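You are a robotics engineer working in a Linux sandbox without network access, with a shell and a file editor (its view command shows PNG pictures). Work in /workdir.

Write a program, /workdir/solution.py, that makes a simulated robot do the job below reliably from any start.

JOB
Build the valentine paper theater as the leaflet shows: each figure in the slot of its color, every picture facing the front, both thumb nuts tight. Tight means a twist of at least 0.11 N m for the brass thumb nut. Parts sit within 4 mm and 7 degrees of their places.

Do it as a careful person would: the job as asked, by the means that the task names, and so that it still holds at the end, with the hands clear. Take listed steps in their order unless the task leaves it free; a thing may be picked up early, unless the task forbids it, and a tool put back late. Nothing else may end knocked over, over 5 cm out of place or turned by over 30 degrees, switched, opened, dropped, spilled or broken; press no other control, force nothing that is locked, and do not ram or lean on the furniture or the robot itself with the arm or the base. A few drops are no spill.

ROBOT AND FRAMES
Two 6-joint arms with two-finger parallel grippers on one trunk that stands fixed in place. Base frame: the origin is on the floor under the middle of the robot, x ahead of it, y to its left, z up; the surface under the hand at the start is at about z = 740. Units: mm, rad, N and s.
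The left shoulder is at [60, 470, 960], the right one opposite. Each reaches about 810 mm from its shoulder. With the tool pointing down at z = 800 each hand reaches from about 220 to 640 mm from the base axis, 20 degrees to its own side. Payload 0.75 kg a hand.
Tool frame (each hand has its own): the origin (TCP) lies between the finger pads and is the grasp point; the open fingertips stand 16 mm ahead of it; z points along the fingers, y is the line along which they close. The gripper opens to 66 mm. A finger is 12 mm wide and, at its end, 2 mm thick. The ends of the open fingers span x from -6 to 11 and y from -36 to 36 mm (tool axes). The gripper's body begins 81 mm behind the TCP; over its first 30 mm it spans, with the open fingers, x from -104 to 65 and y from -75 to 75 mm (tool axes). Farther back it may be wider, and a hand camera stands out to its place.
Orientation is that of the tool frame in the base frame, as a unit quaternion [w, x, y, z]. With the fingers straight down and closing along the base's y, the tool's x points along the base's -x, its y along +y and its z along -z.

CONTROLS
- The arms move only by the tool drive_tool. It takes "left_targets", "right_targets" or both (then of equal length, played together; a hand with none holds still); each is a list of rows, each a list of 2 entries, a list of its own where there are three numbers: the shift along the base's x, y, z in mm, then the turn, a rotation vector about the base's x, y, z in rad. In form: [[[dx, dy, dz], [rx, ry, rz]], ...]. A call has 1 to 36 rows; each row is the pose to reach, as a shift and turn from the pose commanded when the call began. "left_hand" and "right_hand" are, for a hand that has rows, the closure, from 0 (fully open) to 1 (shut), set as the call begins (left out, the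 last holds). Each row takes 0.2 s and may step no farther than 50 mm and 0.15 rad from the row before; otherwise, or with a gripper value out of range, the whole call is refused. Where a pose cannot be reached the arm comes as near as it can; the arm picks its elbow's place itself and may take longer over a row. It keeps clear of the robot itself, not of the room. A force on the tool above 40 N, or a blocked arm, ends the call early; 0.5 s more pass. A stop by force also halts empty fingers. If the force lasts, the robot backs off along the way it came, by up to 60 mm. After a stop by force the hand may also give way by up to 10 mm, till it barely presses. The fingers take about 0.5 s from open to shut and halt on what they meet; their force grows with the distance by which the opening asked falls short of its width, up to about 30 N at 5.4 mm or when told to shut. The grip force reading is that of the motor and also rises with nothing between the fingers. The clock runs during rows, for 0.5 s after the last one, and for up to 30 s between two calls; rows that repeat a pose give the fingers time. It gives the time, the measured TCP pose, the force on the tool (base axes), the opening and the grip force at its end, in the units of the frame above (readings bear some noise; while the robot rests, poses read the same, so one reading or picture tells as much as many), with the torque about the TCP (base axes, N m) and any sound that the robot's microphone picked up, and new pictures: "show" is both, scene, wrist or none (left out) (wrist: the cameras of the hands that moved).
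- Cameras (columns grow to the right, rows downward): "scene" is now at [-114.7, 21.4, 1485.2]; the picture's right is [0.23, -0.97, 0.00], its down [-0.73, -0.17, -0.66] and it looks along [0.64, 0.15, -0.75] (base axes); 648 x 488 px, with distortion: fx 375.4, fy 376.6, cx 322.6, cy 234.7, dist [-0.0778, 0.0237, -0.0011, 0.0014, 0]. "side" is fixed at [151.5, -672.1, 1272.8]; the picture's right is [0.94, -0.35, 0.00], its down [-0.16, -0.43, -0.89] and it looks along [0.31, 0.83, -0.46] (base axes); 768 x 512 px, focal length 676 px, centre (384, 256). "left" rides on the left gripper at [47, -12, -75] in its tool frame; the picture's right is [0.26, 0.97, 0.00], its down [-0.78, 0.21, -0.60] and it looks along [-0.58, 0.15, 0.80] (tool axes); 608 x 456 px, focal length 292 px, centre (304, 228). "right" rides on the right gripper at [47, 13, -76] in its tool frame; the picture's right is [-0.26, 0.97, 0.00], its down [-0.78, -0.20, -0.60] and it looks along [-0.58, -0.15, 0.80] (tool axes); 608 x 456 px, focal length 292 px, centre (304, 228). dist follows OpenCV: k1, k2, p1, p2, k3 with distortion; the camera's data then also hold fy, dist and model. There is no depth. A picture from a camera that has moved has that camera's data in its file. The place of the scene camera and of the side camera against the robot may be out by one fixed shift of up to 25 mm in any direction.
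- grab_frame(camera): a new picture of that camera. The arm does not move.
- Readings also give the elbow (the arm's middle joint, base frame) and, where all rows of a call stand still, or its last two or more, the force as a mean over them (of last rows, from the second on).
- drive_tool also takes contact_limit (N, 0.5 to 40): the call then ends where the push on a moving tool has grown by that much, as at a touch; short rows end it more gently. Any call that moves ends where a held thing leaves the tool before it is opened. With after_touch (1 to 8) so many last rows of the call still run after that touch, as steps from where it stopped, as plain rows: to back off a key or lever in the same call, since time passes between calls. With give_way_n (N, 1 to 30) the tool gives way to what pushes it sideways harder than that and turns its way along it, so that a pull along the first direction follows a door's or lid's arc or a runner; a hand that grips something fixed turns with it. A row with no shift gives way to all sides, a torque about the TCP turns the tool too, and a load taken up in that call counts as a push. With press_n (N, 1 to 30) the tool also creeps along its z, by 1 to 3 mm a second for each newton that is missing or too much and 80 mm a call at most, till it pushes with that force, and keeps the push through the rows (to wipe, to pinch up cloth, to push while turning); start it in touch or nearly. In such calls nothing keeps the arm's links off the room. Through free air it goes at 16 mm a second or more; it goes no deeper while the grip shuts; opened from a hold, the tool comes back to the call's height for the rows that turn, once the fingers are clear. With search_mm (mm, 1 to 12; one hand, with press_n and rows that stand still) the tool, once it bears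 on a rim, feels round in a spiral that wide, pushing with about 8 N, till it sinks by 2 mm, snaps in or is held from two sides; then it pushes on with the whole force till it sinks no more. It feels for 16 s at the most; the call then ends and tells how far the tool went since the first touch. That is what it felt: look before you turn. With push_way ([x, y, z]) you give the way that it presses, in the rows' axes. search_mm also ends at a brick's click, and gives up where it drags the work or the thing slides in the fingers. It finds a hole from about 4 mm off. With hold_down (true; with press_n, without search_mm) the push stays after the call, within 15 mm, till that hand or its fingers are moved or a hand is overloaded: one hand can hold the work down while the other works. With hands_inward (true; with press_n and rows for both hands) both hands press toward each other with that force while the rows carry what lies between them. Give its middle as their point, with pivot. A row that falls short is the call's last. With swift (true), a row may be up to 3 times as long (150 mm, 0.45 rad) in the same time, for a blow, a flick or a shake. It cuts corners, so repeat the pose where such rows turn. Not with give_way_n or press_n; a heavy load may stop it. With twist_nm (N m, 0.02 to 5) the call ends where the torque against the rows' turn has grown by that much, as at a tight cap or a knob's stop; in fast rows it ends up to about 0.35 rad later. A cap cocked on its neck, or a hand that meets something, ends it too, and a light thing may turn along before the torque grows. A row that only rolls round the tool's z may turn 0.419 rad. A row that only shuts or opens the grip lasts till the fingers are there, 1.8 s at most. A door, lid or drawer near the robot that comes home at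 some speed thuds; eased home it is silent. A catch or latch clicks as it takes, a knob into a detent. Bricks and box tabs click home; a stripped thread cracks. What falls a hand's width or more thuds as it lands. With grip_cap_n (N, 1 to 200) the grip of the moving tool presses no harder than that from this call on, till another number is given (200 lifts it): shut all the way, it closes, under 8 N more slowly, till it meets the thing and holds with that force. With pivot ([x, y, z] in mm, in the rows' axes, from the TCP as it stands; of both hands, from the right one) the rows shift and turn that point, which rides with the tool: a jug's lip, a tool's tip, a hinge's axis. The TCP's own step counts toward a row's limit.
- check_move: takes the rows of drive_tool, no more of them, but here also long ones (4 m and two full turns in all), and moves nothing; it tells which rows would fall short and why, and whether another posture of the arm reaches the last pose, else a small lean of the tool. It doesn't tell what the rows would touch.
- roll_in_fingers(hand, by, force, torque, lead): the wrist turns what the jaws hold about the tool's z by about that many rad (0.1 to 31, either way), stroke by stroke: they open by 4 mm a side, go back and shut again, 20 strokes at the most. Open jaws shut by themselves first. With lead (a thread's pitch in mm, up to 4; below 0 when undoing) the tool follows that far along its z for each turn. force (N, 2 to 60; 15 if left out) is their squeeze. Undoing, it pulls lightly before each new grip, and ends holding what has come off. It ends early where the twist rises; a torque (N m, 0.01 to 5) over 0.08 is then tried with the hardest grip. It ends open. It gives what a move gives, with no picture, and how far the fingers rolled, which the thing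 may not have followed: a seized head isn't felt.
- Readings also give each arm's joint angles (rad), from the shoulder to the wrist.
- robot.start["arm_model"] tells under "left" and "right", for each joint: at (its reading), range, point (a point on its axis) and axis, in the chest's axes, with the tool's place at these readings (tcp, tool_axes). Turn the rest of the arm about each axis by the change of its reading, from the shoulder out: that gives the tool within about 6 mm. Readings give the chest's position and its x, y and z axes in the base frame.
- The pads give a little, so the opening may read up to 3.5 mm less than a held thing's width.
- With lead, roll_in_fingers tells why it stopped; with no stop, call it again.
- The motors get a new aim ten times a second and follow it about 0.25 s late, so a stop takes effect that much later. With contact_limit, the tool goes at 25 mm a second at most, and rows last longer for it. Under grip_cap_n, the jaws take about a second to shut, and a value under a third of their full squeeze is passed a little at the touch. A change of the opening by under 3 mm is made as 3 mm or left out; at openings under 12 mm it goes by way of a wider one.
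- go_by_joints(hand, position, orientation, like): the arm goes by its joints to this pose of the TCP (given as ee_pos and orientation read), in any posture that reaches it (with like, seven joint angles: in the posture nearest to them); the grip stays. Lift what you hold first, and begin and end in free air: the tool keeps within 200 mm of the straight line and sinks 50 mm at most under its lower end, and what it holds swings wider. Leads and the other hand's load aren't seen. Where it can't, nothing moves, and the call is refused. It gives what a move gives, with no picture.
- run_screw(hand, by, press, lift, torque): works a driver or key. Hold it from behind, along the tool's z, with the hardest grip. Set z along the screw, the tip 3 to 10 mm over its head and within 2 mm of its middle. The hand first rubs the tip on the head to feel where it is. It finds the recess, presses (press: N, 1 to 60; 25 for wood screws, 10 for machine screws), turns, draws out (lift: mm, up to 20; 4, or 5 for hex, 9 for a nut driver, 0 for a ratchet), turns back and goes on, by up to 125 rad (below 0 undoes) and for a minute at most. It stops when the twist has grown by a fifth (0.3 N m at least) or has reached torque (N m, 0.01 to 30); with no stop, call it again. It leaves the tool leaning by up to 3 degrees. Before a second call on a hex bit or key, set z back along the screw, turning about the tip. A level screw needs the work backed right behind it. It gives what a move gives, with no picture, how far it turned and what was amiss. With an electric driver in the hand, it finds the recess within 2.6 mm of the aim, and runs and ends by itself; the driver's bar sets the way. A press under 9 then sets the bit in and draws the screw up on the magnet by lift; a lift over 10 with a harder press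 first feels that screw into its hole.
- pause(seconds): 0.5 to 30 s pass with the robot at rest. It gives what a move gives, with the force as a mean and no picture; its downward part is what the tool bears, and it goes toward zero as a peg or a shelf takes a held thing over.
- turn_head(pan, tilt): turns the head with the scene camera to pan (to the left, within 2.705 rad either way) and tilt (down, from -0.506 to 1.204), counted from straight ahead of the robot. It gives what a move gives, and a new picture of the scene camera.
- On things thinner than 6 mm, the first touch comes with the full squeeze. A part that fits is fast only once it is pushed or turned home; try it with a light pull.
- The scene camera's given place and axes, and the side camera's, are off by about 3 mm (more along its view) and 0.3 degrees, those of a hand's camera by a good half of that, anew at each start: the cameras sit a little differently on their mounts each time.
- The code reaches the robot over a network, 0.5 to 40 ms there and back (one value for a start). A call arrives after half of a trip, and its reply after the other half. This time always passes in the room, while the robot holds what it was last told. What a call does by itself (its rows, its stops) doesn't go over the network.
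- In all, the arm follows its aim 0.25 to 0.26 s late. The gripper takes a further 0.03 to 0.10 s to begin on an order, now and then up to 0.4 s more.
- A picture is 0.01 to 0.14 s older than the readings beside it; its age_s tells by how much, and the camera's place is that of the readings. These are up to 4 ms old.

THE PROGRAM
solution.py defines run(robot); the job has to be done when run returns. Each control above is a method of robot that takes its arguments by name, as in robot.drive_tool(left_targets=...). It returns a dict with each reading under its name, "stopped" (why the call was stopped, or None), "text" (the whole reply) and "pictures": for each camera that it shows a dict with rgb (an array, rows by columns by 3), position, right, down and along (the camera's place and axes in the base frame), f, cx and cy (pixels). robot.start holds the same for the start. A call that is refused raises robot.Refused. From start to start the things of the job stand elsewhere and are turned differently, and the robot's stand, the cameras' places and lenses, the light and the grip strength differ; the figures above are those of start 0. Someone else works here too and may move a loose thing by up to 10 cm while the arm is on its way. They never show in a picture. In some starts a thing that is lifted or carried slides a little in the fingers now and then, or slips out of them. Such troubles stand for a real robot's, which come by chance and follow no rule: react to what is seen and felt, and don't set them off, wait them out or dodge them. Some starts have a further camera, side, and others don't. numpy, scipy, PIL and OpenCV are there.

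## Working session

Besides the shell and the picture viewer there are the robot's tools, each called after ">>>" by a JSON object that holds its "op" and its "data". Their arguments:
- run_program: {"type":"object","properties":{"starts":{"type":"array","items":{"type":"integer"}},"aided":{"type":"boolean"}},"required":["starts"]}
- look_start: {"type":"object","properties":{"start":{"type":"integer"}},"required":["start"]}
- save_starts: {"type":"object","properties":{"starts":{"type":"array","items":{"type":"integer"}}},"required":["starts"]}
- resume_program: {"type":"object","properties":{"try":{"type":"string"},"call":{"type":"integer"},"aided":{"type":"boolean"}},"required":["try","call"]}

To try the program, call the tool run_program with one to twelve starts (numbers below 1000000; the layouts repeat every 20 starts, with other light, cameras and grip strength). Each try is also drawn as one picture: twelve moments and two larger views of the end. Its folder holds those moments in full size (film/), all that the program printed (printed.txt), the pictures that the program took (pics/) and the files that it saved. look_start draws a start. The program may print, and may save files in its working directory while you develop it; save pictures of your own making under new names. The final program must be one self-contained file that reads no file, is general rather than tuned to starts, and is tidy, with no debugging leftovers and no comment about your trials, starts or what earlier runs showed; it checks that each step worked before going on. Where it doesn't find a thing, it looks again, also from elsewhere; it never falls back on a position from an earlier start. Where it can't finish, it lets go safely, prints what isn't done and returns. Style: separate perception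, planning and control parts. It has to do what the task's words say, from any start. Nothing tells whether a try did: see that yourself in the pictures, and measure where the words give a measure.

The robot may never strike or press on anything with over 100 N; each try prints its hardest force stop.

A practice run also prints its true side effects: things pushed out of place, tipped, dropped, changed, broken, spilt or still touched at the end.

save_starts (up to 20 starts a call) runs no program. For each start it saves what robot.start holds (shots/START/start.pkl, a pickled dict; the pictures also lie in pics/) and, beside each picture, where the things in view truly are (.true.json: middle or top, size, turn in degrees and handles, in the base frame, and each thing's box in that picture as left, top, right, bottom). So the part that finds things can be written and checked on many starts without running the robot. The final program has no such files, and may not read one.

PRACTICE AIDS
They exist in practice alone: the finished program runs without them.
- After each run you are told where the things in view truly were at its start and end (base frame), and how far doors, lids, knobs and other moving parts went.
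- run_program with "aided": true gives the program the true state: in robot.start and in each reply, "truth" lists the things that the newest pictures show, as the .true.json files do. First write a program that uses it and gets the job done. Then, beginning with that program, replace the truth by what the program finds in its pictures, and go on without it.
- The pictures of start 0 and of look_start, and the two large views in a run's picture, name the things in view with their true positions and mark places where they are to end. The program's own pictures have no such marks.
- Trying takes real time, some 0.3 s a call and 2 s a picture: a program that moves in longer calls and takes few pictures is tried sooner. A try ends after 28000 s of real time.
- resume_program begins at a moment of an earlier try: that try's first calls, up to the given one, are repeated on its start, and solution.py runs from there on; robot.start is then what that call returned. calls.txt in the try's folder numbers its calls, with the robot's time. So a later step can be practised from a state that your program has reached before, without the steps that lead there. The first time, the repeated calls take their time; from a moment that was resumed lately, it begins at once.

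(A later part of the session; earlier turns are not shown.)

```bash
cd /workdir; cat src/d_vision.py src/e_belief.py
```

```text
# ============================================================================
# Perception: drawing the model into a camera and fitting it to the edges seen
# ============================================================================

OPPONENT = np.array([[0.25, 0.25, 0.25], [0.7, 0.0, -0.7], [-0.45, 0.9, -0.45]], np.float32)


def given_pose(picture):
    axes = np.array([picture["right"], picture["down"], picture["along"]], float).T
    return pose(picture["position"], turn(turn_vector(axes)))


class View:
    """A picture without lens distortion, and the pose believed for its camera."""

    def __init__(self, picture, camera):
        self.camera, self.pose = camera, camera.pose
        self.f, self.centre = float(picture["f"]), np.array([picture["cx"], picture["cy"]], float) - 0.5
        rgb = np.ascontiguousarray(picture["rgb"])
        if picture.get("dist") is not None:
            lens = np.array([[self.f, 0, self.centre[0]], [0, picture.get("fy", self.f), self.centre[1]], [0, 0, 1]])
            plain = lens.copy()
            plain[1, 1] = self.f
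            rgb = cv2.undistort(rgb, lens, np.array(picture["dist"], float), None, plain)
        self.rgb = rgb
        self.height, self.width = rgb.shape[:2]
        self.channels = cv2.GaussianBlur(rgb.astype(np.float32) @ OPPONENT.T, (0, 0), 0.6)
        self.robot = self.robot_mask()

    def robot_mask(self):
        """The large, nearly black areas: fingers and arms."""
        smooth = cv2.blur(self.rgb, (3, 3)).astype(np.float32)
        bright = smooth.max(2)
        limit = 0.4 * np.percentile(bright, 90)
        dark = (bright < limit) & (smooth[..., 0] - smooth[..., 2] < 0.2 * limit)
        dark = cv2.morphologyEx(dark.astype(np.uint8), cv2.MORPH_OPEN, np.ones((7, 7), np.uint8))
        return cv2.dilate(dark, np.ones((7, 7), np.uint8)) > 0

    def pixels(self, in_camera):
        return self.f * in_camera[..., :2] / np.maximum(in_camera[..., 2:], 1e-3) + self.centre

    def project(self, points):
        return self.pixels(apply(inverse(self.pose), points))

    def on_level(self, pixels, height):
        rays = np.c_[(np.atleast_2d(pixels) - self.centre) / self.f, np.ones(len(np.atleast_2d(pixels)))]
        rays = rays @ self.pose[:3, :3].T
        return self.pose[:3, 3] + rays * ((height - self.pose[2, 3]) / rays[:, 2:])

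    def inside(self, pixels, margin=2):
        return ((pixels >= margin) & (pixels < np.array([self.width, self.height]) - 1 - margin)).all(-1)


def look_up(image, pixels):
    index = np.rint(pixels).astype(int)
    return image[np.clip(index[..., 1], 0, image.shape[0] - 1), np.clip(index[..., 0], 0, image.shape[1] - 1)]


def interpolate(image, pixels):
    pixels = pixels.astype(np.float32)
    return cv2.remap(image, pixels[..., 0], pixels[..., 1], cv2.INTER_CUBIC, borderMode=cv2.BORDER_REPLICATE)


def clip_near(corners, near=8.0):
    kept = []
    for a, b in zip(corners, np.roll(corners, -1, 0)):
        if a[2] >= near:
            kept.append(a)
        if (a[2] >= near) != (b[2] >= near):
            kept.append(a + (b - a) * (near - a[2]) / (b[2] - a[2]))
    return np.array(kept)


class Drawing:
    """The bodies as a camera would see them: at each pixel the number of a face, and its colour."""

    def __init__(self, view, bodies):
        size = np.array([view.width, view.height])
        self.nearness = np.zeros((view.height, view.width), np.float32)
        self.face = np.zeros((view.height, view.width), np.int32)
        self.first = {}
        colours = [np.array([[130.0, 118.0, 110.0]])]
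        to_camera = inverse(view.pose)
        for body in bodies:
            shape, frame = body.shape, to_camera @ body.pose
            self.first[body] = first = sum(len(c) for c in colours)
            upward = shape.normals @ body.pose[2, :3]
            colours.append(shape.colours * (0.68 + 0.32 * upward[:, None]))
            corners, normals = apply(frame, shape.corners), shape.normals @ frame[:3, :3].T
            distance = (normals * corners[shape.starts[:-1]]).sum(1)
            for k in np.flatnonzero(distance < -1e-3):
                own = corners[shape.starts[k]:shape.starts[k + 1]]
                if own[:, 2].min() < 8:
                    own = clip_near(own)
                    if len(own) < 3:
                        continue
                outline = view.pixels(own)
                low = np.clip(np.floor(outline.min(0)), 0, size).astype(int)
                high = np.clip(np.ceil(outline.max(0)) + 1, 0, size).astype(int)
                if (high <= low).any():
                    continue
                mask = np.zeros((high - low)[::-1], np.uint8)
                cv2.fillPoly(mask, [np.rint((outline - low) * 16).astype(np.int32)], 1, shift=4)
                plane = normals[k] / distance[k]
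                across, down = ((np.arange(low[i], high[i], dtype=np.float32) - view.centre[i]) / view.f for i in (0, 1))
                near = np.minimum(plane[0] * across + (plane[1] * down + plane[2])[:, None], 1 / own[:, 2].min())
                near *= 1 + 0.002 * shape.faces[k][3]
                window = np.s_[low[1]:high[1], low[0]:high[0]]
                front = (mask > 0) & (near > self.nearness[window])
                self.nearness[window][front] = near[front]
                self.face[window][front] = first + k
        self.colours = np.concatenate(colours)

    def covered_by(self, body):
        return (self.face >= self.first[body]) & (self.face < self.first[body] + len(body.shape.faces))


class Edges:
    """The visible outline points of some bodies, each with the image edges found near it."""

    CANDIDATES = 4

    def __init__(self, view, drawing, bodies, spacing=3.0):
        self.view = view
        found = [self.visible(drawing, body, spacing) for body in bodies]
        self.body = np.concatenate([np.full(len(f[0]), k) for k, f in enumerate(found)])
        self.index, self.point, self.pixel, self.normal, self.contrast = (np.concatenate(part) for part in zip(*found))
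        self.offset, self.strength = np.zeros((2, len(self.pixel), self.CANDIDATES))

    def visible(self, drawing, body, spacing):
        view, samples = self.view, body.shape.samples
        frame = inverse(view.pose) @ body.pose
        points = apply(frame, samples[:, :3])
        pixel = view.pixels(points)
        index = np.flatnonzero((points[:, 2] > 15) & view.inside(pixel, 4))
        samples, points, pixel = samples[index], points[index], pixel[index]
        inward, tangent = (view.pixels(points + 0.1 * samples[:, k:k + 3] @ frame[:3, :3].T) - pixel for k in (3, 6))
        normal = unit(np.c_[-tangent[:, 1], tangent[:, 0]])
        normal *= -np.sign((normal * inward).sum(1, keepdims=True))
        inner, outer = pixel - 1.3 * normal, pixel + 1.6 * normal
        own, other = look_up(drawing.face, inner), look_up(drawing.face, outer)
        contrast = (drawing.colours[other] - drawing.colours[own]) @ OPPONENT.T
        keep = ((own == drawing.first[body] + samples[:, 9]) & (np.linalg.norm(contrast, axis=1) > 14)
                & (look_up(drawing.nearness, outer) * points[:, 2] < 1.06) & ~look_up(view.robot, pixel))
        keep = np.flatnonzero(keep)
        cells = np.floor(pixel[keep] / spacing).astype(int) @ [1, 4096]
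        keep = keep[np.unique(cells, return_index=True)[1]]
        return index[keep], apply(body.pose, samples[keep, :3]), pixel[keep], normal[keep], contrast[keep]

    def search(self, reach):
        """Along each normal, the strongest colour steps that go the way the model expects."""
        along = np.arange(-np.ceil(reach) - 2, reach + 2.6, 0.5)
        line = self.pixel[:, None] + along[None, :, None] * self.normal[:, None]
        sideways = np.c_[-self.normal[:, 1], self.normal[:, 0]][:, None]
        profile = sum(interpolate(self.view.channels, line + s * sideways) for s in (-1, 0, 1)) / 3
        slope = (profile[:, 2:] - profile[:, :-2])
        size = np.linalg.norm(self.contrast, axis=1)[:, None]
        response = np.einsum("nsc,nc->ns", slope, self.contrast) / size
        match = np.clip(response / (np.linalg.norm(slope, axis=2) + 1e-6), 0, 1)
        usable = self.view.inside(line[:, 1:-1]) & ~look_up(self.view.robot, line[:, 1:-1])
        before, here, after = response[:, :-2], response[:, 1:-1], response[:, 2:]
        peak = (here > before) & (here >= after) & (here > 2.0) & usable[:, 1:-1]
        strength = np.where(peak, np.clip(here / (0.17 * size + 2), 0, 1) ** 2 * match[:, 1:-1] ** 3, 0)
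        offset = along[2:-2] + 0.25 * (before - after) / np.minimum(before - 2 * here + after, -1e-6)
        best = np.argsort(-strength, 1)[:, :self.CANDIDATES]
        self.strength = np.take_along_axis(strength, best, 1)
        self.offset = np.where(self.strength > 0, np.take_along_axis(offset, best, 1), 0)

    def slopes(self):
        """For each point, the pixels that it moves along its normal for each unit of a small motion in the world."""
        points = apply(inverse(self.view.pose), self.point)
        depth = points[:, 2:]
        gradient = np.c_[self.normal, -(self.normal * points[:, :2]).sum(1, keepdims=True) / depth] * self.view.f / depth
        gradient = gradient @ self.view.pose[:3, :3].T
        return np.c_[gradient, np.cross(self.point, gradient)]

    def best_guess(self, slopes, reach, count=3000):
        """Of many random values of the unknowns, the one that brings the most points onto image edges."""
        rng = np.random.default_rng(0)
        some = rng.permutation(len(slopes))[:300]
        _, size, ways = np.linalg.svd(slopes[some], full_matrices=False)
        ways = ways[size > 0.5 * np.sqrt(len(some))]
        effect = (slopes[some] @ ways.T).astype(np.float32)
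        offset, strength = self.offset[some].astype(np.float32), self.strength[some].astype(np.float32)
        values = np.zeros(len(ways))
        for shrink in (1.1, 0.4, 0.15):
            width = max(1.5, reach * shrink / 6)
            trials = (values + shrink * rng.normal(size=(count, len(ways))) * (np.arange(count) > 0)[:, None]).astype(np.float32)
            moved = trials @ effect.T
            score = np.zeros_like(moved)
            for k in range(self.CANDIDATES):
                np.maximum(score, strength[:, k] / (1 + ((offset[:, k] - moved) / width) ** 2), out=score)
            values = trials[np.argmax(score.sum(1) - 0.3 * (trials ** 2).sum(1))]
        return values @ ways, width

    def solve(self, slopes, centre, reach, guess):
        """The likeliest unknowns (each a priori normal about `centre`), their information and each point's agreement."""
        values, width = self.best_guess(slopes, reach) if guess else (np.zeros(len(centre)), max(reach / 3, 0.8))
        for width in np.r_[np.geomspace(width, 0.7, 6), 0.7, 0.7]:
            miss = self.offset - (slopes @ values)[:, None]
            share = self.strength * np.exp(-0.5 * (miss / width) ** 2)
            share /= share.sum(1, keepdims=True) + 0.08
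            weight = share / (1.4 * width) ** 2
            information = slopes.T @ (slopes * weight.sum(1, keepdims=True)) + np.eye(len(values))
            values = values + np.linalg.solve(information, slopes.T @ (weight * miss).sum(1) + centre - values)
        return values, information, share.sum(1)


# ============================================================================
# Perception: one Kalman filter over the poses of all things and the arms' errors
# ============================================================================

class Belief:
    MODEL_ERROR = np.array([0.12, 0.12, 0.12, 0.0015, 0.0015, 0.0015])

    def __init__(self):
        self.members = []
        self.covariance = np.zeros((0, 0))

    def join(self, member, spread):
        size = len(self.covariance)
        self.members.append(member)
        self.covariance = np.pad(self.covariance, (0, len(spread)))
        self.covariance[size:, size:] = np.diag(np.square(spread))
        return slice(size, size + len(spread))

    def transform(self, place, rows):
        """Replace the errors at `place` by these combinations of all errors."""
        self.covariance[place] = rows @ self.covariance
        self.covariance[:, place] = self.covariance @ rows.T

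    def snapshot(self):
        return self.covariance.copy(), [member.state.copy() for member in self.members]

    def restore(self, snapshot):
        self.covariance = snapshot[0].copy()
        for member, state in zip(self.members, snapshot[1]):
            member.state = state.copy()

    def fit(self, view, bodies, drawn):
        """Correct the belief by the outlines of `bodies` in a picture that shows `drawn`.

        Returns for each body the number of its outline points in view and the part of them that agree.
        """
        variance, axes = np.linalg.eigh(self.covariance)
        root = axes[:, variance > 1e-12] * np.sqrt(variance[variance > 1e-12])
        count = root.shape[1]
        applied, reach, rounds = np.zeros(count), None, 0
        while reach is None or reach > 3 or rounds < 2:
            view.pose = view.camera.pose
            edges = Edges(view, Drawing(view, drawn), bodies)
            if len(edges.pixel) < 8:
                return {body: (0, 0.0) for body in bodies}
            moves, camera = edges.slopes(), view.camera.motions()
            slopes = np.zeros((len(moves), count + 6 * len(bodies)))
            for k, body in enumerate(bodies):
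                own = edges.body == k
                slopes[own, :count] = moves[own] @ ((body.motions() - camera) @ root)
                slopes[own, count + 6 * k:count + 6 * k + 6] = moves[own] @ adjoint(body.pose) * self.MODEL_ERROR
            if reach is None:
                reach = np.clip(3 * np.percentile(np.linalg.norm(slopes, axis=1), 90), 3, 70)
            else:
                reach = max(3, reach / 3.5)
            edges.search(reach)
            values, information, agreement = edges.solve(slopes, np.r_[-applied, np.zeros(6 * len(bodies))], reach,
                                                         guess=rounds == 0 and reach > 4)
            change = root @ values[:count]
            for member in self.members:
                member.correct(change[member.place])
            applied += values[:count]
            rounds += 1
        view.pose = view.camera.pose
        self.covariance = root @ np.linalg.inv(information)[:count, :count] @ root.T
        self.last = edges, agreement, applied
        return {body: (int((edges.body == k).sum()), float(agreement[edges.body == k].sum() / max(1, (edges.body == k).sum())))
                for k, body in enumerate(bodies)}


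def six_spreads(shift, degrees):
    return np.r_[np.broadcast_to(shift, 3), np.broadcast_to(degrees, 3) * DEG]


class Body:
    """A rigid thing whose pose is kept relative to what carries it."""

    def __init__(self, belief, name, shape, local, parent=None, shift=0.0, degrees=0.0):
        self.belief, self.name, self.shape, self.parent = belief, name, shape, parent
        self.state = np.array(local, float)
        self.place = belief.join(self, six_spreads(shift, degrees))

    @property
    def pose(self):
        return self.state if self.parent is None else self.parent.pose @ self.state

    def motions(self):
        """Its motion in the world for each unit of each error in the belief."""
        result = np.zeros((6, len(self.belief.covariance))) if self.parent is None else self.parent.motions()
        result[:, self.place] += adjoint(self.pose)
        return result

    def correct(self, change):
        self.state = self.state @ step(change)

    def put(self, parent, local, shift, degrees):
        """Forget where it was and believe it to be at this place."""
        self.parent, self.state = parent, np.array(local, float)
        self.belief.transform(self.place, np.zeros((6, len(self.belief.covariance))))
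        self.loosen(shift, degrees)

    def hand_to(self, parent):
        """From now on it moves with `parent`."""
        here, own = self.pose, self.motions()
        self.belief.transform(self.place, adjoint(inverse(here)) @ (own if parent is None else own - parent.motions()))
        self.parent, self.state = parent, here if parent is None else inverse(parent.pose) @ here

    def loosen(self, shift, degrees, frame=None):
        """It may have moved by about this much along and about the axes of `frame`, or its own."""
        root = (np.eye(6) if frame is None else adjoint(inverse(self.pose) @ frame)) * six_spreads(shift, degrees)
        self.belief.covariance[self.place, self.place] += root @ root.T

    def spread(self, other=None):
        """How well its pose is known, against another body or the world."""
        rows = adjoint(inverse(self.pose)) @ (self.motions() - (0 if other is None else other.motions()))
        return np.sqrt(np.abs(np.diag(rows @ self.belief.covariance @ rows.T)))
```

```bash
cd /workdir; cat src/f_arm.py src/g_world.py src/h_plan.py
```

```text
# ============================================================================
# Perception: where an arm truly is, from its motors' readings
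# ============================================================================

SIDES = {"left": 1.0, "right": -1.0}
SHOULDER, UPPER_ARM, FOREARM, HAND = np.array([60.0, 470.0, 960.0]), np.array([59.55, 0.0, 300.0]), 300.0, 199.7
JOINT_LOW, JOINT_HIGH = np.array([[-3.05, -1.81, 0.035, -3.05, -1.83, -3.05], [3.05, 1.22, 3.10, 3.05, 2.19, 3.05]])
WRIST_TO_TOOL = turn(EY * np.pi / 2)
DOWN = np.diag([-1.0, 1.0, -1.0])


def chain(side, joints):
    """The tool's pose in the base frame, with each joint's axis and a point on it."""
    shoulder = SHOULDER * (1, side, 1)
    waist = turn(EZ * -side * joints[0])
    upper = waist @ turn(EY * joints[1])
    elbow = shoulder + upper @ UPPER_ARM
    fore = upper @ turn(EY * (joints[2] - np.pi / 2))
    wrist = elbow + fore[:, 0] * FOREARM
    rolled = fore @ turn(EX * -side * joints[3])
    hand = rolled @ turn(EY * joints[4]) @ turn(EX * -side * joints[5])
    axes = np.array([-side * EZ, waist[:, 1], waist[:, 1], -side * fore[:, 0], rolled[:, 1], -side * hand[:, 0]])
    return pose(wrist + hand[:, 0] * HAND, hand @ WRIST_TO_TOOL), axes, np.array([shoulder, shoulder, elbow, wrist, wrist, wrist])


def joints_for(side, tool):
    """The joint angles for a tool pose in the base frame; out of reach, those of the stretched arm."""
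    wrist = tool[:3, 3] - tool[:3, 2] * HAND - SHOULDER * (1, side, 1)
    upper, bend = np.linalg.norm(UPPER_ARM), np.arctan2(UPPER_ARM[0], UPPER_ARM[2])
    span = min(np.linalg.norm(wrist), upper + FOREARM - 1e-6)
    bearing = np.arctan2(wrist[1], wrist[0])
    shoulder = (np.arctan2(np.hypot(*wrist[:2]), wrist[2]) - bend
                - np.arccos((upper ** 2 + span ** 2 - FOREARM ** 2) / (2 * upper * span)))
    elbow = np.pi + bend - np.arccos((upper ** 2 + FOREARM ** 2 - span ** 2) / (2 * upper * FOREARM))
    rest = (turn(EZ * bearing) @ turn(EY * (shoulder + elbow - np.pi / 2))).T @ tool[:3, :3] @ WRIST_TO_TOOL.T
    return np.array([-side * bearing, shoulder, elbow, -side * np.arctan2(rest[1, 0], -rest[2, 0]),
                     np.arccos(np.clip(rest[0, 0], -1, 1)), -side * np.arctan2(rest[0, 1], rest[0, 2])])


def weight_on(side, joints):
    """Roughly the torque of the arm's weight about each joint, in N m."""
    tool, axes, points = chain(side, joints)
    shoulder, _, elbow, wrist = points[:4]
    masses = [(1, 0.8, shoulder + 0.75 * (elbow - shoulder)), (2, 0.75, (elbow + wrist) / 2),
              (5, 0.8, apply(tool, (-10, 0, 70 - HAND)))]
    return sum(mass * 9.81e-3 * (np.cross(centre - points, -EZ) * axes).sum(1) * (np.arange(6) <= link)
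               for link, mass, centre in masses)


def read_pose(reply, name):
    w, x, y, z = reply[name + "_orientation"]
    return pose(reply[name + "_ee_pos"], Rotation.from_quat([x, y, z, w]).as_matrix())


class Arm:
    """Each joint is off its reading by an offset, a sag under weight, some play and a rest that changes as it moves."""

    SHIFT, OFFSET, SAG, PLAY, REST = slice(0, 3), slice(3, 9), slice(9, 15), slice(15, 21), slice(21, 27)
    REST_SPREAD = np.array([1.5, 1.5, 1.5, 3, 3, 3]) * 1e-3

    def __init__(self, belief, trunk, name, start):
        self.belief, self.trunk, self.name, self.side = belief, trunk, name, SIDES[name]
        self.state = np.zeros(27)
        self.place = belief.join(self, np.r_[3, 3, 3, np.array([20, 15, 15, 45, 30, 45, 0, 2, 3, 20, 20, 0, 2, 2, 2, 3, 3, 3]) * 1e-3,
                                             self.REST_SPREAD])
        self.joints, self.sense = np.delete(start[name + "_joint angles"], 2), np.zeros(6)
        self.read(start)
        self.given_mount = inverse(self.reading) @ given_pose(start["pictures"][name])
        self.camera = Body(belief, name + " camera", None, self.given_mount, self, 1.5, 0.2)

    def read(self, reply):
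        self.opening, self.force = reply[self.name + "_gripper_width"], np.array(reply[self.name + "_force"])
        self.note(read_pose(reply, self.name), np.delete(reply[self.name + "_joint angles"], 2))

    def note(self, reading, joints):
        """Take in a new reading of the tool's pose; the joints' own readings are coarser."""
        finer = joints_for(self.side, reading)
        joints = np.where(np.abs(finer - joints) < 0.02, finer, joints)
        moved = joints - self.joints
        self.sense = np.clip(self.sense + moved / 0.004, -1, 1)
        kept = np.exp(-np.abs(moved).max() / 0.5)
        rest = np.arange(self.place.start, self.place.stop)[self.REST]
        self.state[self.REST] *= kept
        self.belief.covariance[rest] *= kept
        self.belief.covariance[:, rest] *= kept
        self.belief.covariance[rest, rest] += (1 - kept ** 2) * self.REST_SPREAD ** 2
        self.reading, self.joints, self.weight = reading, joints, weight_on(self.side, joints)
        self.posed = None

    def errors(self, weight, sense):
        return self.state[self.OFFSET] + self.state[self.SAG] * weight + self.state[self.PLAY] * sense + self.state[self.REST]

    @property
    def base(self):
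        return self.trunk.pose @ pose(self.state[self.SHIFT])

    def true_chain(self):
        key = self.state.tobytes()
        if self.posed is None or self.posed[0] != key:
            self.posed = key, chain(self.side, self.joints + self.errors(self.weight, self.sense))
        return self.posed[1]

    @property
    def pose(self):
        return self.base @ self.true_chain()[0]

    def motions(self):
        _, axes, points = self.true_chain()
        turns = np.c_[np.cross(points, axes), axes].T
        result = self.trunk.motions()
        result[:, self.place] += adjoint(self.base) @ np.c_[np.eye(6, 3), turns, turns * self.weight, turns * self.sense, turns]
        return result

    def correct(self, change):
        self.state = self.state + change

    def joints_to_reach(self, tool, sense=None):
        """The readings at which the tool truly has this pose in the world."""
        true = joints_for(self.side, inverse(self.base) @ tool)
        weight = weight_on(self.side, true - self.errors(self.weight, 0))
        return true - self.errors(weight, self.sense if sense is None else sense)

    def pose_at(self, joints):
        return self.base @ chain(self.side, joints + self.errors(weight_on(self.side, joints), self.sense))[0]


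# ============================================================================
# Perception: the things on the board, and finding them
# ============================================================================

def from_above(view, image, level, x_range, y_range, cell):
    """An image of the view as it lies on a level plane: rows along x, columns along y."""
    x, y = np.meshgrid(np.arange(*x_range, cell), np.arange(*y_range, cell), indexing="ij")
    points = apply(inverse(view.pose), np.dstack([x, y, np.full(x.shape, level)]))
    pixels = np.where(points[..., 2:] > 10, view.pixels(points), -10).astype(np.float32)
    return cv2.remap(image, pixels[..., 0], pixels[..., 1], cv2.INTER_LINEAR)


def best_places(evidence, footprint, headings, cell, rim):
    """Score a footprint at every cell and heading: evidence inside it counts for it, evidence round it against it."""
    half = int(np.linalg.norm(footprint, axis=1).max() / cell + rim / cell + 2)
    padded = np.pad(evidence.astype(np.float32), half)
    scores = []
    for angle in headings:
        inside = np.zeros((2 * half + 1,) * 2, np.uint8)
        corners = footprint @ turn(EZ * angle)[:2, :2].T / cell + half
        cv2.fillPoly(inside, [np.rint(corners[:, ::-1] * 16).astype(np.int32)], 1, shift=4)
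        around = cv2.distanceTransform(1 - inside, cv2.DIST_L2, 3) < rim / cell
        kernel = np.where(inside, 1.0, -1.0 * around) / around.sum()
        scores.append(cv2.matchTemplate(padded, kernel.astype(np.float32), cv2.TM_CCORR))
    return np.max(scores, 0), np.asarray(headings)[np.argmax(scores, 0)]


class World:
    def __init__(self, start):
        belief = self.belief = Belief()
        self.trunk = Body(belief, "trunk", None, pose())
        self.head = Body(belief, "head camera", None, pose(), self.trunk)
        self.arms = {name: Arm(belief, self.trunk, name, start) for name in SIDES}
        self.table = Body(belief, "table", table_shape(), pose())
        self.board = Body(belief, "board", board_shape(), pose())
        self.stage = Body(belief, "stage", stage_shape(), pose(STAGE_HOME), None, (2, 2, 0), (0, 0, 1))
        parts = [Body(belief, name, cut_out_shape(*look), pose((*stand, 752)), None, (0.2, 0.2, 0.1), (0.5, 1.5, 0.5))
                 for name, (stand, _, *look) in CUT_OUTS.items()]
        parts += [Body(belief, name, flat_shape(*look), pose((*stand, 751)), None, (0.2, 0.2, 0.1), (0.1, 1.5, 0.1))
                  for name, (stand, _, *look) in FLATS.items()]
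        parts += [Body(belief, name + " wall", wall_shape(), wall_pose(side, *WALL_STAND, 763), None, (0.2, 0.2, 0.1), (1, 0.1, 0.2))
                  for name, side in SIDES.items()]
        parts += [Body(belief, "roof", roof_shape(), pose())]
        parts += [Body(belief, name + " nut", nut_shape(), pose()) for name in SIDES]
        self.fingers = [Body(belief, "finger", finger_shape(side), pose()) for side in (1, -1)]
        self.parts = {part.name: part for part in parts}
        self.unplaced = {self.parts[name] for name in ("roof", "left nut", "right nut")}

    def drawn(self):
        return [self.table, self.board, self.stage] + [part for part in self.parts.values() if part not in self.unplaced]

    def held_by(self, arm):
        return next((part for part in self.parts.values() if part.parent is arm), None)

    def other(self, arm):
        return next(one for one in self.arms.values() if one is not arm)

    def calibrate_camera(self, arm, view):
        """Fit a hand camera's mount to the outlines of its fingers."""
        for finger, side in zip(self.fingers, (1, -1)):
            finger.put(arm, pose((0, side * arm.opening / 2, 0)), 0, 0)
        view.robot = np.zeros_like(view.robot)
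        return self.belief.fit(view, self.fingers, self.fingers)

    def find_board(self, picture):
        """Place the robot against the board, which the head camera finds by its blue mat."""
        self.trunk.put(None, pose(), 0, 0)
        self.head.put(self.trunk, given_pose(picture), 13, 0.3)
        view = View(picture, self.head)
        red, _, blue = np.moveaxis(cv2.blur(view.rgb, (3, 3)).astype(np.float32), 2, 0)
        evidence = np.clip(((blue - red) / (blue + red + 20) + 0.05) * 10, -1, 1) * ~view.robot
        cell, x_range, y_range = 5, (100, 950), (-700, 700)
        score, angle = best_places(from_above(view, evidence, BOARD_TOP, x_range, y_range, cell),
                                   rectangle((0, 0), BOARD_SIZE), np.arange(-24, 25, 3) * DEG, cell, 30)
        row, column = np.unravel_index(np.argmax(score), score.shape)
        board = pose((x_range[0] + row * cell, y_range[0] + column * cell, 0), turn(EZ * angle[row, column]))
        self.trunk.put(None, inverse(board), 0, 0)
        self.trunk.loosen((20, 20, 2), (0, 0, 2), pose())
        return view, score[row, column], self.belief.fit(view, self.drawn()[1:], self.drawn())


def wall_pose(side, x, apart, height):
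    return pose((x, side * apart, height), turn(EZ * (side < 0) * np.pi))


# ============================================================================
# Planning: reach, room for the hand, and places to look from
# ============================================================================

REACH = 596.0


def skin(sections, spacing):
    """Points over a solid given by rectangular sections (z, least x, most x, least y, most y)."""
    points = []
    for first, second in zip(sections, sections[1:]):
        for z, x0, x1, y0, y1 in np.linspace(first, second, int(abs(first[0] - second[0]) / spacing) + 2):
            xs, ys = (np.linspace(low, high, int((high - low) / spacing) + 2) for low, high in ((x0, x1), (y0, y1)))
            lid = z in (sections[0][0], sections[-1][0])
            points += [(x, y, z) for x in xs for y in ys if lid or x in (x0, x1) or y in (y0, y1)]
    return np.unique(points, axis=0)


FINGER_SKIN = np.r_[skin([(16.7, -3, 8.6, 0, 2.2), (5, -6, 11, 0, 7.5), (-15, -14, 17, 2, 17)], 4),
                    skin([(-15, -14, 17, 2, 17), (-45, -24, 26, 5, 27), (-72, -26, 26, 5, 27)], 9)]
PALM_SKIN = np.r_[skin([(-72, -28, 26, -76, 76), (-100, -38, 32, -76, 76)], 11),
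                  skin([(-90, -110, -70, -24, 24), (-137, -110, -70, -24, 24)], 16),
                  skin([(-100, -43, 22, -24, 24), (-140, -43, 43, -43, 43), (-225, -36, 36, -36, 36)], 18)]
CAMERA_SKIN = skin([(-70, 30, 65, 0, 25), (-98, 30, 65, 0, 25)], 9)


def hand_points(arm, tool, opening):
    """Points over the hand and the forearm, in the world."""
    finger = FINGER_SKIN + EY * opening / 2
    points = apply(tool, np.r_[finger, finger * (1, -1, 1), PALM_SKIN, CAMERA_SKIN * (1, -arm.side, 1)])
    elbow, wrist = apply(arm.base, chain(arm.side, joints_for(arm.side, inverse(arm.base) @ tool))[2][2:4])
    across = unit(np.cross(wrist - elbow, EZ))
    around = 36 * np.array([across, -across, np.cross(across, unit(wrist - elbow)), -np.cross(across, unit(wrist - elbow))])
    return np.r_[points, (np.linspace(wrist, elbow, 12)[:, None] + around).reshape(-1, 3)]


def room(points, bodies, enough=60.0):
    """The least distance from the points to the bodies, up to what is enough."""
    least = enough
    for body in bodies:
        local = apply(inverse(body.pose), points)
        boxes = body.shape.boxes
        local = local[((local > boxes[:, 0].min(0) - least) & (local < boxes[:, 1].max(0) + least)).all(1)]
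        if len(local):
            beyond = np.maximum(boxes[:, None, 0] - local, local - boxes[:, None, 1])
            least = min(least, (np.linalg.norm(np.maximum(beyond, 0), axis=2) + np.minimum(beyond.max(2), 0)).min())
    return least


def gap(points, others):
    return cKDTree(others).query(points)[0].min()


def spare_reach(arm, tool):
    """How many mm the wrist could still go out; below zero where the arm cannot take the pose."""
    joints = arm.joints_to_reach(tool)
    if (joints < JOINT_LOW + 0.1).any() or (joints > JOINT_HIGH - 0.1).any() or joints[4] < 0.2:
        return -100.0
    return REACH - np.linalg.norm(apply(inverse(arm.base) @ tool, (0, 0, -HAND)) - SHOULDER * (1, arm.side, 1))


def leaning(bearing, tilt, roll):
    """Fingers down, rolled about the vertical, then tilted so that they point toward this bearing."""
    return turn(tilt * np.array([np.sin(bearing), -np.cos(bearing), 0])) @ turn(EZ * roll) @ DOWN


def looking_at(arm, target, bearing, tilt, distance):
    """The tool pose, leaning this way, from which its camera has the target straight ahead."""
    tool = pose(rotation=leaning(bearing, tilt, bearing))
    return shifted(tool, target - apply(tool @ arm.camera.state, (0, 0, distance)))


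class Stuck(Exception):
    """A step that could not be done."""


def load_points(part, local):
    """Points over a part that is held at this place in the tool frame."""
    boxes = [skin([(low[2], low[0], high[0], low[1], high[1]), (high[2], low[0], high[0], low[1], high[1])], 12)
             for low, high in part.shape.boxes]
    return apply(local, np.concatenate(boxes))


def within_reach(arm, tool):
    """The pose, drawn toward the shoulder as far as the arm needs."""
    inward = unit((apply(arm.base, SHOULDER * (1, arm.side, 1)) - apply(tool, (0, 0, -HAND))) * (1, 1, 0))
    for _ in range(3):
        tool = shifted(tool, inward * np.clip(-spare_reach(arm, tool), 0, 40))
    return tool


def route(world, arm, start, goal):
    """Two poses, over the start and over the goal, between which the arm can swing freely."""
    held = world.held_by(arm)
    bodies = [body for body in world.drawn() if body is not held]
    load = np.zeros((0, 3)) if held is None else load_points(held, held.state)
    other = world.other(arm)
    in_the_way = cKDTree(hand_points(other, other.pose, other.opening))

    def free(tool):
        points = np.r_[hand_points(arm, tool, arm.opening), apply(tool, load)]
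        return room(points, bodies, 20) > 18 and in_the_way.query(points, distance_upper_bound=25)[0].min() > 20

    for level in np.arange(min(start[2, 3], goal[2, 3]), 1200, 20):
        ends = [within_reach(arm, shifted(tool, EZ * (level - tool[2, 3]))) if level > tool[2, 3] else tool for tool in (start, goal)]
        first, last = (arm.joints_to_reach(tool) for tool in ends)
        count = int(np.abs(last - first).max() / 0.04) + 2
        if all(free(arm.pose_at(joints)) for joints in np.linspace(first, last, count)):
            return ends
    raise Stuck("no free way for the %s hand" % arm.name)


def viewpoint(world, arm, target, busy, normal):
    """A pose from which this arm's camera sees the target, as squarely as may be, past the points of the busy arm."""
    in_the_way = cKDTree(busy)
    tools = [looking_at(arm, target, -arm.side * bearing * DEG, tilt * DEG, distance)
             for bearing in range(-15, 76, 15) for tilt in (-5, 10, 25, 40) for distance in (160, 190, 220, 260, 310)]

    def merit(tool):
        sight = (tool @ arm.camera.state)[:3, 3] - target
        return (0.3 + abs(unit(sight) @ normal)) / np.linalg.norm(sight)

    for tool in sorted(tools, key=merit, reverse=True):
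        if spare_reach(arm, tool) > 5:
            points = hand_points(arm, tool, 66)
            sight = np.linspace((tool @ arm.camera.state)[:3, 3], target, 40)[:-6]
            if (room(points, world.drawn(), 25) > 20 and in_the_way.query(points)[0].min() > 35
                    and in_the_way.query(sight)[0].min() > 12 and room(sight[:-4], world.drawn(), 5) > 0):
                return tool
    return None


PAD = np.array([3.0, 0.0, 8.0])


def grip_at(point, rotation):
    """The tool pose that has the middle of its pads at this point."""
    return pose(point, rotation) @ pose(-PAD)


def from_side(side, degrees):
    """Closing along x, leaning in from the arm's side."""
    return leaning(-side * np.pi / 2, degrees * DEG, -side * np.pi / 2)


def from_front(degrees):
    """Closing along y, leaning away from the robot."""
    return leaning(0, degrees * DEG, 0)
```

```bash
cd /workdir; cat src/i_hand.py dev/rec.py dev/proto.py dev/replay.py dev/views.py dev/vis2.py
```

```text
# ============================================================================
# Control: moving one soft arm to true poses
# ============================================================================

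class Lag:
    """How far each joint rests from its command: a bias, a sag under weight, and friction against its last way."""

    def __init__(self):
        self.terms = np.array([[0, 0, 0, 0, 0, 0], [0, 2.5, 3, 5, 5, 0], [4.5, 12, 8.5, 3, 2.5, 5]]).T * 1e-3
        spread = np.array([[1, 2, 2, 1, 1, 1], [0, 0.7, 1, 8, 8, 0], [2, 4, 3, 2, 2, 2]]).T * 1e-3
        self.covariance = spread[:, :, None] ** 2 * np.eye(3)

    @staticmethod
    def factors(weight, way):
        return np.c_[np.ones(6), weight, -way]

    def of(self, weight, way):
        return (self.terms * self.factors(weight, way)).sum(1)

    def learn(self, weight, way, seen, moved):
        factors = self.factors(weight, way)
        self.covariance[:, 0, 0] += 0.0005 ** 2
        along = np.einsum("jab,jb->ja", self.covariance, factors)
        gain = along / ((along * factors).sum(1) + 0.002 ** 2)[:, None] * moved[:, None]
        self.terms += gain * np.clip(seen - self.of(weight, way), -0.01, 0.01)[:, None]
        self.covariance -= gain[:, :, None] * along[:, None, :]


class Hand:
    ROW_SHIFT, ROW_TURN, ROWS = 48.0, 0.145, 36

    def __init__(self, robot, world, name):
        self.robot, self.world, self.name, self.arm = robot, world, name, world.arms[name]
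        self.side = self.arm.side
        self.lag, self.way = Lag(), np.zeros(6)
        self.aimed = self.arm.joints.copy()
        self.command = self.command_for(self.aimed, self.way)

    @property
    def aim(self):
        return self.arm.pose_at(self.aimed)

    def command_for(self, joints, way):
        return chain(self.side, joints - self.lag.of(weight_on(self.side, joints), way))[0]

    def take_in(self, reply):
        for arm in self.world.arms.values():
            arm.read(reply)
        return reply

    def synchronise(self):
        """Go to the present place by an absolute command, so that the robot's command is known exactly."""
        self.aimed, self.way = self.arm.joints.copy(), np.zeros(6)
        self.command = self.command_for(self.aimed, self.way)
        x, y, z, w = Rotation.from_matrix(self.command[:3, :3]).as_quat()
        self.take_in(self.robot.go_by_joints(hand=self.name, position=self.command[:3, 3].tolist(), orientation=[w, x, y, z]))

    def send(self, commands, closure=None, **options):
        """Play commanded poses as rows, in as many calls as they need."""
        rows, last = [], self.command
        for command in commands:
            shift, angle = apart(last, command)
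            count = int(max(shift / self.ROW_SHIFT, angle / self.ROW_TURN)) + 1
            rows += [between(last, command, (k + 1) / count) for k in range(count)]
            last = command
        if closure is not None:
            options[self.name + "_hand"] = float(closure)
        for first in range(0, len(rows), self.ROWS):
            part = rows[first:first + self.ROWS]
            options[self.name + "_targets"] = [[(row[:3, 3] - self.command[:3, 3]).tolist(),
                                                turn_vector(row @ inverse(self.command)).tolist()] for row in part]
            reply = self.take_in(self.robot.drive_tool(**options))
            self.command = part[-1]
            if reply["stopped"] or "out of reach" in reply["text"]:
                self.aimed = self.arm.joints.copy()
                self.command = self.command_for(self.aimed, self.way)
                break
        return reply

    def follow(self, path, free=True, hold=1, **options):
        """Drive through joint angles, given as they should read."""
        commands, before = [], self.arm.joints
        for joints in path:
            self.way = np.where(np.abs(joints - self.aimed) > 2e-4, np.sign(joints - self.aimed), self.way)
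            self.aimed = joints
            commands.append(self.command_for(joints, self.way))
        reply = self.send(commands + commands[-1:] * hold, **options)
        if free and not reply["stopped"]:
            self.lag.learn(self.arm.weight, self.way, self.arm.joints - joints_for(self.side, self.command),
                           (self.arm.joints - before) * self.way > 0.001)
        return reply

    def swing(self, tool, pace=40.0, **options):
        """Go to a pose with all joints turning evenly."""
        start, end = self.aimed, self.arm.joints_to_reach(tool)
        count = int(max(np.abs(end - start) * (600, 600, 450, 300, 300, 300)) / pace) + 1
        return self.follow([start + (end - start) * (k + 1) / count for k in range(count)], **options)

    def glide(self, *tools, pace=20.0, **options):
        """Go through poses along straight lines."""
        path = []
        for start, end in zip((self.aim,) + tools, tools):
            shift, angle = apart(start, end)
            count = int(max(shift, angle * 300) / pace) + 1
            path += [self.arm.joints_to_reach(between(start, end, (k + 1) / count)) for k in range(count)]
        return self.follow(path, **options)

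    def travel(self, tool):
        """Go to a pose over whatever is in between."""
        over_start, over_goal = route(self.world, self.arm, self.aim, tool)
        if apart(self.aim, over_start)[0] > 1:
            self.glide(over_start)
        self.swing(over_goal)
        if apart(over_goal, tool)[0] > 1:
            self.glide(tool)

    def park(self):
        self.travel(self.world.trunk.pose @ pose((260, self.side * 330, 1050), DOWN))

    def settle(self, tool, tolerance=1.0, tries=3):
        """Shift the aim by what is still missing."""
        for _ in range(tries):
            missing = tool[:3, 3] - self.arm.pose[:3, 3]
            if np.linalg.norm(missing) < tolerance:
                break
            self.glide(shifted(self.aim, 0.7 * missing), free=False)
        return apart(self.arm.pose, tool)[0]

    def open_to(self, width, **options):
        return self.send([self.command] * 3, closure=np.clip(1 - width / 66, 0, 1), **options)

    def picture(self):
        return View(self.robot.grab_frame(camera=self.name)["pictures"][self.name], self.arm.camera)

    def look(self):
        view, drawn = self.picture(), self.world.drawn()
        return self.world.belief.fit(view, drawn[1:], drawn)




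import pickle, time, sys
np.set_printoptions(precision=2, suppress=True, linewidth=170)
class Rec:
    def __init__(s, robot):
        s.robot = robot; s.start = robot.start; s.Refused = robot.Refused; s.log = [('start', {}, robot.start)]
    def __getattr__(s, name):
        f = getattr(s.robot, name)
        def call(**kw):
            r = f(**kw); s.log.append((name, kw, r)); return r
        return call
    def save(s):
        out = []
        for name, kw, r in s.log:
            r = dict(r)
            if r.get('pictures'):
                r['pictures'] = {k: {**p, 'rgb': cv2.imencode('.png', np.ascontiguousarray(p['rgb']))[1]} for k, p in r['pictures'].items()}
            out.append((name, kw, r))
        pickle.dump(out, open('log.pkl', 'wb'))
OUT = open('out.txt', 'w')
def say(*a):
    print(len(REC.log) - 1, *[round(float(x), 2) if isinstance(x, (float, np.floating)) else x for x in a], file=OUT, flush=True)
def total(res):
    n = sum(v[0] for v in res.values()); return n, round(sum(v[0] * v[1] for v in res.values()) / max(n, 1), 2)
def truth(name):
    for _, _, r in REC.log[::-1]:
        t = [t for t in r.get('truth', []) if name in t['name']]
        if t: return t
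def run(robot):
    global REC
    REC = Rec(robot)
    try: experiment(REC)
    except Exception:
        import traceback; traceback.print_exc(); traceback.print_exc(file=OUT); OUT.flush()
    finally: REC.save()
def boot(robot):
    w=World(robot.start); w.find_board(robot.start['pictures']['scene'])
    H={n:Hand(robot,w,n) for n in SIDES}
    for n,h in H.items():
        w.calibrate_camera(h.arm,View(robot.start['pictures'][n],h.arm.camera))
        w.belief.fit(View(robot.start['pictures'][n],h.arm.camera),w.drawn()[1:],w.drawn())
    for h in H.values(): h.synchronise(); h.swing(park(h))
    return w,H
def park(h): return h.world.trunk.pose@pose((260,h.side*330,1050),DOWN)
def rel(part,slot):
    d=as_six(inverse(slot)@part.pose); return np.r_[d[:3],d[3:]/DEG]
def checkpoint(name,w,H):
    M=w.belief.members; idx=lambda b: None if b is None else M.index(b)
    d=dict(start=REC.__dict__.get('first',REC.start),cov=w.belief.covariance,state=[m.state for m in M],parent=[idx(getattr(m,'parent',None)) for m in M],
      unplaced=[p.name for p in w.unplaced],
      arms={n:{k:getattr(a,k) for k in('joints','sense','reading','opening','force','weight')} for n,a in w.arms.items()},
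      hands={n:dict(aimed=h.aimed,way=h.way,command=h.command,terms=h.lag.terms,cov=h.lag.covariance) for n,h in H.items()})
    pickle.dump(d,open(name+'.ck','wb')); say('CHECKPOINT',name)
def restore(robot,run,name):
    import glob
    d=pickle.load(open(glob.glob(f'/workdir/runs/{run}*')[0]+f'/{name}.ck','rb')); robot.first=d['start']
    w=World(d['start']); M=w.belief.members; w.belief.covariance=d['cov']
    for m,s,p in zip(M,d['state'],d['parent']):
        m.state=s
        if hasattr(m,'parent'): m.parent=None if p is None else M[p]
    w.unplaced={w.parts[n] for n in d['unplaced']}
    for n,a in w.arms.items(): a.__dict__.update(d['arms'][n]); a.posed=None
    H={n:Hand(robot,w,n) for n in SIDES}
    for n,h in H.items():
        e=d['hands'][n]; h.aimed,h.way,h.command,h.lag.terms,h.lag.covariance=e['aimed'],e['way'],e['command'],e['terms'],e['cov']
    return w,H
def pick(w,h,part,grip,width,top):
    a=h.arm; G=lambda: part.pose@grip
    h.open_to(width); h.travel(shifted(G(),(0,0,top))); part.loosen(0.2,0.5); say(part.name,total(h.look()))
    h.glide(G(),pace=10); e=h.settle(G()); h.look()
    r=h.open_to(0); part.loosen(0.3,(1,1,0.5)); res=h.look()[part]
    part.hand_to(a); say('closed',e,a.opening,r[h.name+'_grip_force'],a.force,res,rel(part,a.pose@inverse(grip)))
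    h.glide(shifted(h.aim,(0,0,25)),pace=6,free=False); part.loosen((0.5,0.5,0.5),(1,1,1),a.pose); say('lifted',h.look()[part],rel(part,a.pose@inverse(grip)),a.opening)
def peck(w,h,o,part,mouth,depth,normal,release,watch=15):
    a=h.arm; at=lambda x,y,z: mouth()@pose((x,y,z))@inverse(part.state)
    h.travel(at(0,0,12))
    T=viewpoint(w,o.arm,apply(mouth(),(0,0,watch)),np.concatenate([hand_points(a,at(0,0,z),20) for z in(-depth,12,60)]),normal); T is None or o.travel(T)
    def both(tag,k=1):
        part.loosen(np.array((0.3,0.1,0.3))*k,np.array((0.3,1,0.3))*k,a.pose); w.stage.loosen((.5,.5,0),(0,0,.3)); r1=h.look(); r2=o.look()
        say(tag,rel(part,mouth()),'F',a.force,'ag',np.round(r1[part],2),np.round(r2[part],2),'st',w.stage.pose[:2,3],'grip',rel(part,a.pose@inverse(release))[:])
    both('above',3); off=np.zeros(2)
    h.glide(at(0,0,5),pace=5); off-=0.6*rel(part,mouth())[:2]
    for k in range(25):
        if k: h.glide(shifted(h.aim,(0,0,10)),at(*off,4),at(*off,-4),pace=3,free=False)
        else: h.glide(at(*off,-4),pace=3,free=False)
        e=rel(part,mouth()); say('  peck',off,e,a.force)
        if e[2]<-1.2: break
        off-=0.6*e[:2]
        if k%5==4: both('again')
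    h.glide(at(*off,-depth-4),pace=3,free=False); both('home')
    return off
def let_go(w,h,o,part,seat,width):
    a=h.arm; h.glide(shifted(h.aim,(0,0,3)),free=False); h.open_to(width); part.hand_to(w.stage); part.loosen(0.5,2); w.stage.loosen((.5,.5,0),(0,0,.3))
    h.glide(shifted(h.aim,(0,0,45)),pace=8,free=False); r1=h.look(); r2=o.look(); say('left',rel(part,seat()),r1[part],r2[part])
def flat_mouth(w,name):
    WL,WR=w.parts['left wall'],w.parts['right wall']
    l=apply(WL.pose,(FLATS[name][1],-1,120)); r=apply(WR.pose,(-FLATS[name][1],-1,120))
    y=unit(l-r); return pose((l+r)/2,np.array([np.cross(y,EZ),y,np.cross(np.cross(y,EZ),y)]).T)
SPIRAL=[(0,0),(0,0),(.7,0),(-.7,0),(0,-.8),(0,.8),(.7,-.8),(-.7,.8),(.7,.8),(-.7,-.8),(1.4,0),(-1.4,0)]*3
def do_flat(w,H,name,tilt,flip,yoff):
    part=w.parts[name]; s=np.sign(part.pose[1,3]); h,o=(H['left'],H['right'])[::int(s)]; a=h.arm
    o.park(); o.open_to(66)
    grip=grip_at((0,s*yoff,110),from_side(s,tilt)@turn(EZ*np.pi*flip)); pick(w,h,part,grip,20,35)
    mouth=lambda: flat_mouth(w,name)
    at=lambda x,y,z,rz=0: mouth()@pose((x,y,z),turn(EZ*rz*DEG))@inverse(part.state)
    say('room',[round(room(hand_points(a,at(0,0,z),10),[b for b in w.drawn() if b is not part]),1) for z in(-120,-110,-100)],spare_reach(a,at(0,0,15)),a.joints_to_reach(at(0,0,0)))
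    h.travel(at(0,0,20))
    T=viewpoint(w,o.arm,apply(mouth(),(0,-s*25,10)),np.concatenate([hand_points(a,at(0,0,z),20) for z in(-120,-60,12,60)]),unit((1,s*1.0,0))); o.travel(T)
    def both(tag,k=1):
        part.loosen(np.array((0.3,0.1,0.3))*k,np.array((0.2,1,0.2))*k,a.pose); w.stage.loosen((.5,.5,0),(0,0,.3)); r1=h.look(); r2=o.look()
        say(tag,rel(part,mouth()),'F',a.force,'ag',np.round(r1[part],2),np.round(r2[part],2),'st',w.stage.pose[:2,3],'grip',rel(part,a.pose@inverse(grip))[:])
    both('above',3); h.glide(at(0,0,7),pace=5); both('near')
    off=-0.6*rel(part,mouth())[:2]
    for k,want in enumerate(SPIRAL):
        o_=off+want
        if k: h.glide(shifted(h.aim,(0,0,10)),at(*o_,4),at(*o_,-4),pace=3,free=False)
        else: h.glide(at(*o_,-4),pace=3,free=False)
        e=rel(part,mouth()); say('  peck',want,e,a.force); both('   seen'); e=rel(part,mouth())
        off-=0.5*(e[:2]-want)
        if e[2]+abs(e[3])*DEG*70<-1.5: break
    for z in(-20,-50,-90,-123):
        h.glide(at(*off,z),pace=5,free=False); both('down'); off-=0.4*rel(part,mouth())[:2]
    h.glide(shifted(h.aim,(0,0,3)),free=False); h.open_to(12); part.hand_to(w.stage); part.loosen(0.5,1); w.stage.loosen((.5,.5,0),(0,0,.3))
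    h.glide(shifted(h.aim,(0,0,35)),pace=8,free=False); r1=h.look(); r2=o.look(); say('left',rel(part,mouth()),r1[part],r2[part])
def true_pose(w,name,k=0):
    t=truth(name)[k]; return t, apply(w.trunk.pose,t['middle'])
def stud_mouth(w):
    WL,WR=w.parts['left wall'],w.parts['right wall']
    l=apply(WL.pose,(0,2.5,137)); r=apply(WR.pose,(0,2.5,137))
    y=unit(l-r); return pose((l+r)/2,np.array([np.cross(y,EZ),y,np.cross(np.cross(y,EZ),y)]).T)
"""python dev/replay.py RUN [solution]: replay a run's logged replies through a solution, in the run's folder"""
import sys,os,glob,pickle,cv2,runpy,time
d=glob.glob(f'/workdir/runs/{sys.argv[1]}*')[0]; sol=sys.argv[2] if len(sys.argv)>2 else d+'/solution.py'
L=pickle.load(open(d+'/log.pkl','rb'))
for n,kw,r in L:
    for p in (r.get('pictures') or {}).values(): p['rgb']=cv2.imdecode(p['rgb'],cv2.IMREAD_UNCHANGED)
class End(BaseException): pass
class Fake:
    class Refused(Exception): pass
    def __init__(s): s.start=L[0][2]; s.k=0
    def __getattr__(s,name):
        def call(**kw):
            s.k+=1
            if s.k>=len(L): raise End('end of log')
            if L[s.k][0]!=name: raise End(f'diverged at {s.k}: {name} vs {L[s.k][0]}')
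            return L[s.k][2]
        return call
os.makedirs('/workdir/tmp/replay',exist_ok=True); os.chdir('/workdir/tmp/replay')
g=runpy.run_path(sol); g['Rec'].save=lambda s: None
t=time.time()
try: g['run'](Fake())
except End as e: print(e)
print('cpu',time.time()-t)
"""python dev/views.py RUN : replay a run and store, for each fit, the view's pose and all body poses -> tmp/views_RUN.pkl"""
import sys,glob,os
run=sys.argv[1]; d=glob.glob(f'/workdir/runs/{run}*')[0]; s=open(d+'/solution.py').read()
s=s.replace('''        self.last = edges, agreement, applied
''','''        DATA[len(REC.log)-1]=dict(pose=view.pose,bodies={b.name:b.pose for b in drawn},px=edges.pixel,ag=agreement)
''')
s=s.replace('class Belief:','import atexit,pickle\nDATA={}\natexit.register(lambda D=DATA,p=pickle: p.dump(D,open("/workdir/tmp/views_%s.pkl","wb")))\nclass Belief:'%run)
open('/workdir/tmp/s.py','w').write(s); os.system(f'python3 /workdir/dev/replay.py {run} /workdir/tmp/s.py 2>&1 | tail -1')
import sys,pickle,os,glob,time,json
sys.path.insert(0,'/workdir/dev')
from vis import *
exec(load_src())
np.set_printoptions(precision=2,suppress=True,linewidth=170)
def summary(res): 
    n=sum(v[0] for v in res.values()); return n,round(sum(v[0]*v[1] for v in res.values())/max(n,1),2)
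def load_log(run):
    L=pickle.load(open(glob.glob(f'/workdir/runs/{run}*')[0]+'/log.pkl','rb'))
    for n,kw,r in L:
        for p in (r.get('pictures') or {}).values(): p['rgb']=cv2.imdecode(p['rgb'],cv2.IMREAD_UNCHANGED)
    return L
class Cam:
    def __init__(s,p): s.pose=p
def views(run):
    L=load_log(run); D=pickle.load(open(f'/workdir/tmp/views_{run}.pkl','rb')); out={}
    for k,d in D.items():
        if k and L[k][2].get('pictures'):
            v=View(list(L[k][2]['pictures'].values())[0],Cam(d['pose'])); v.d=d; out[k]=v
    return out
def shown(v,scale=1,crop=None):
    class E: pixel=v.d['px']
    return overlay(v,E,v.d['ag'],scale,crop)
```

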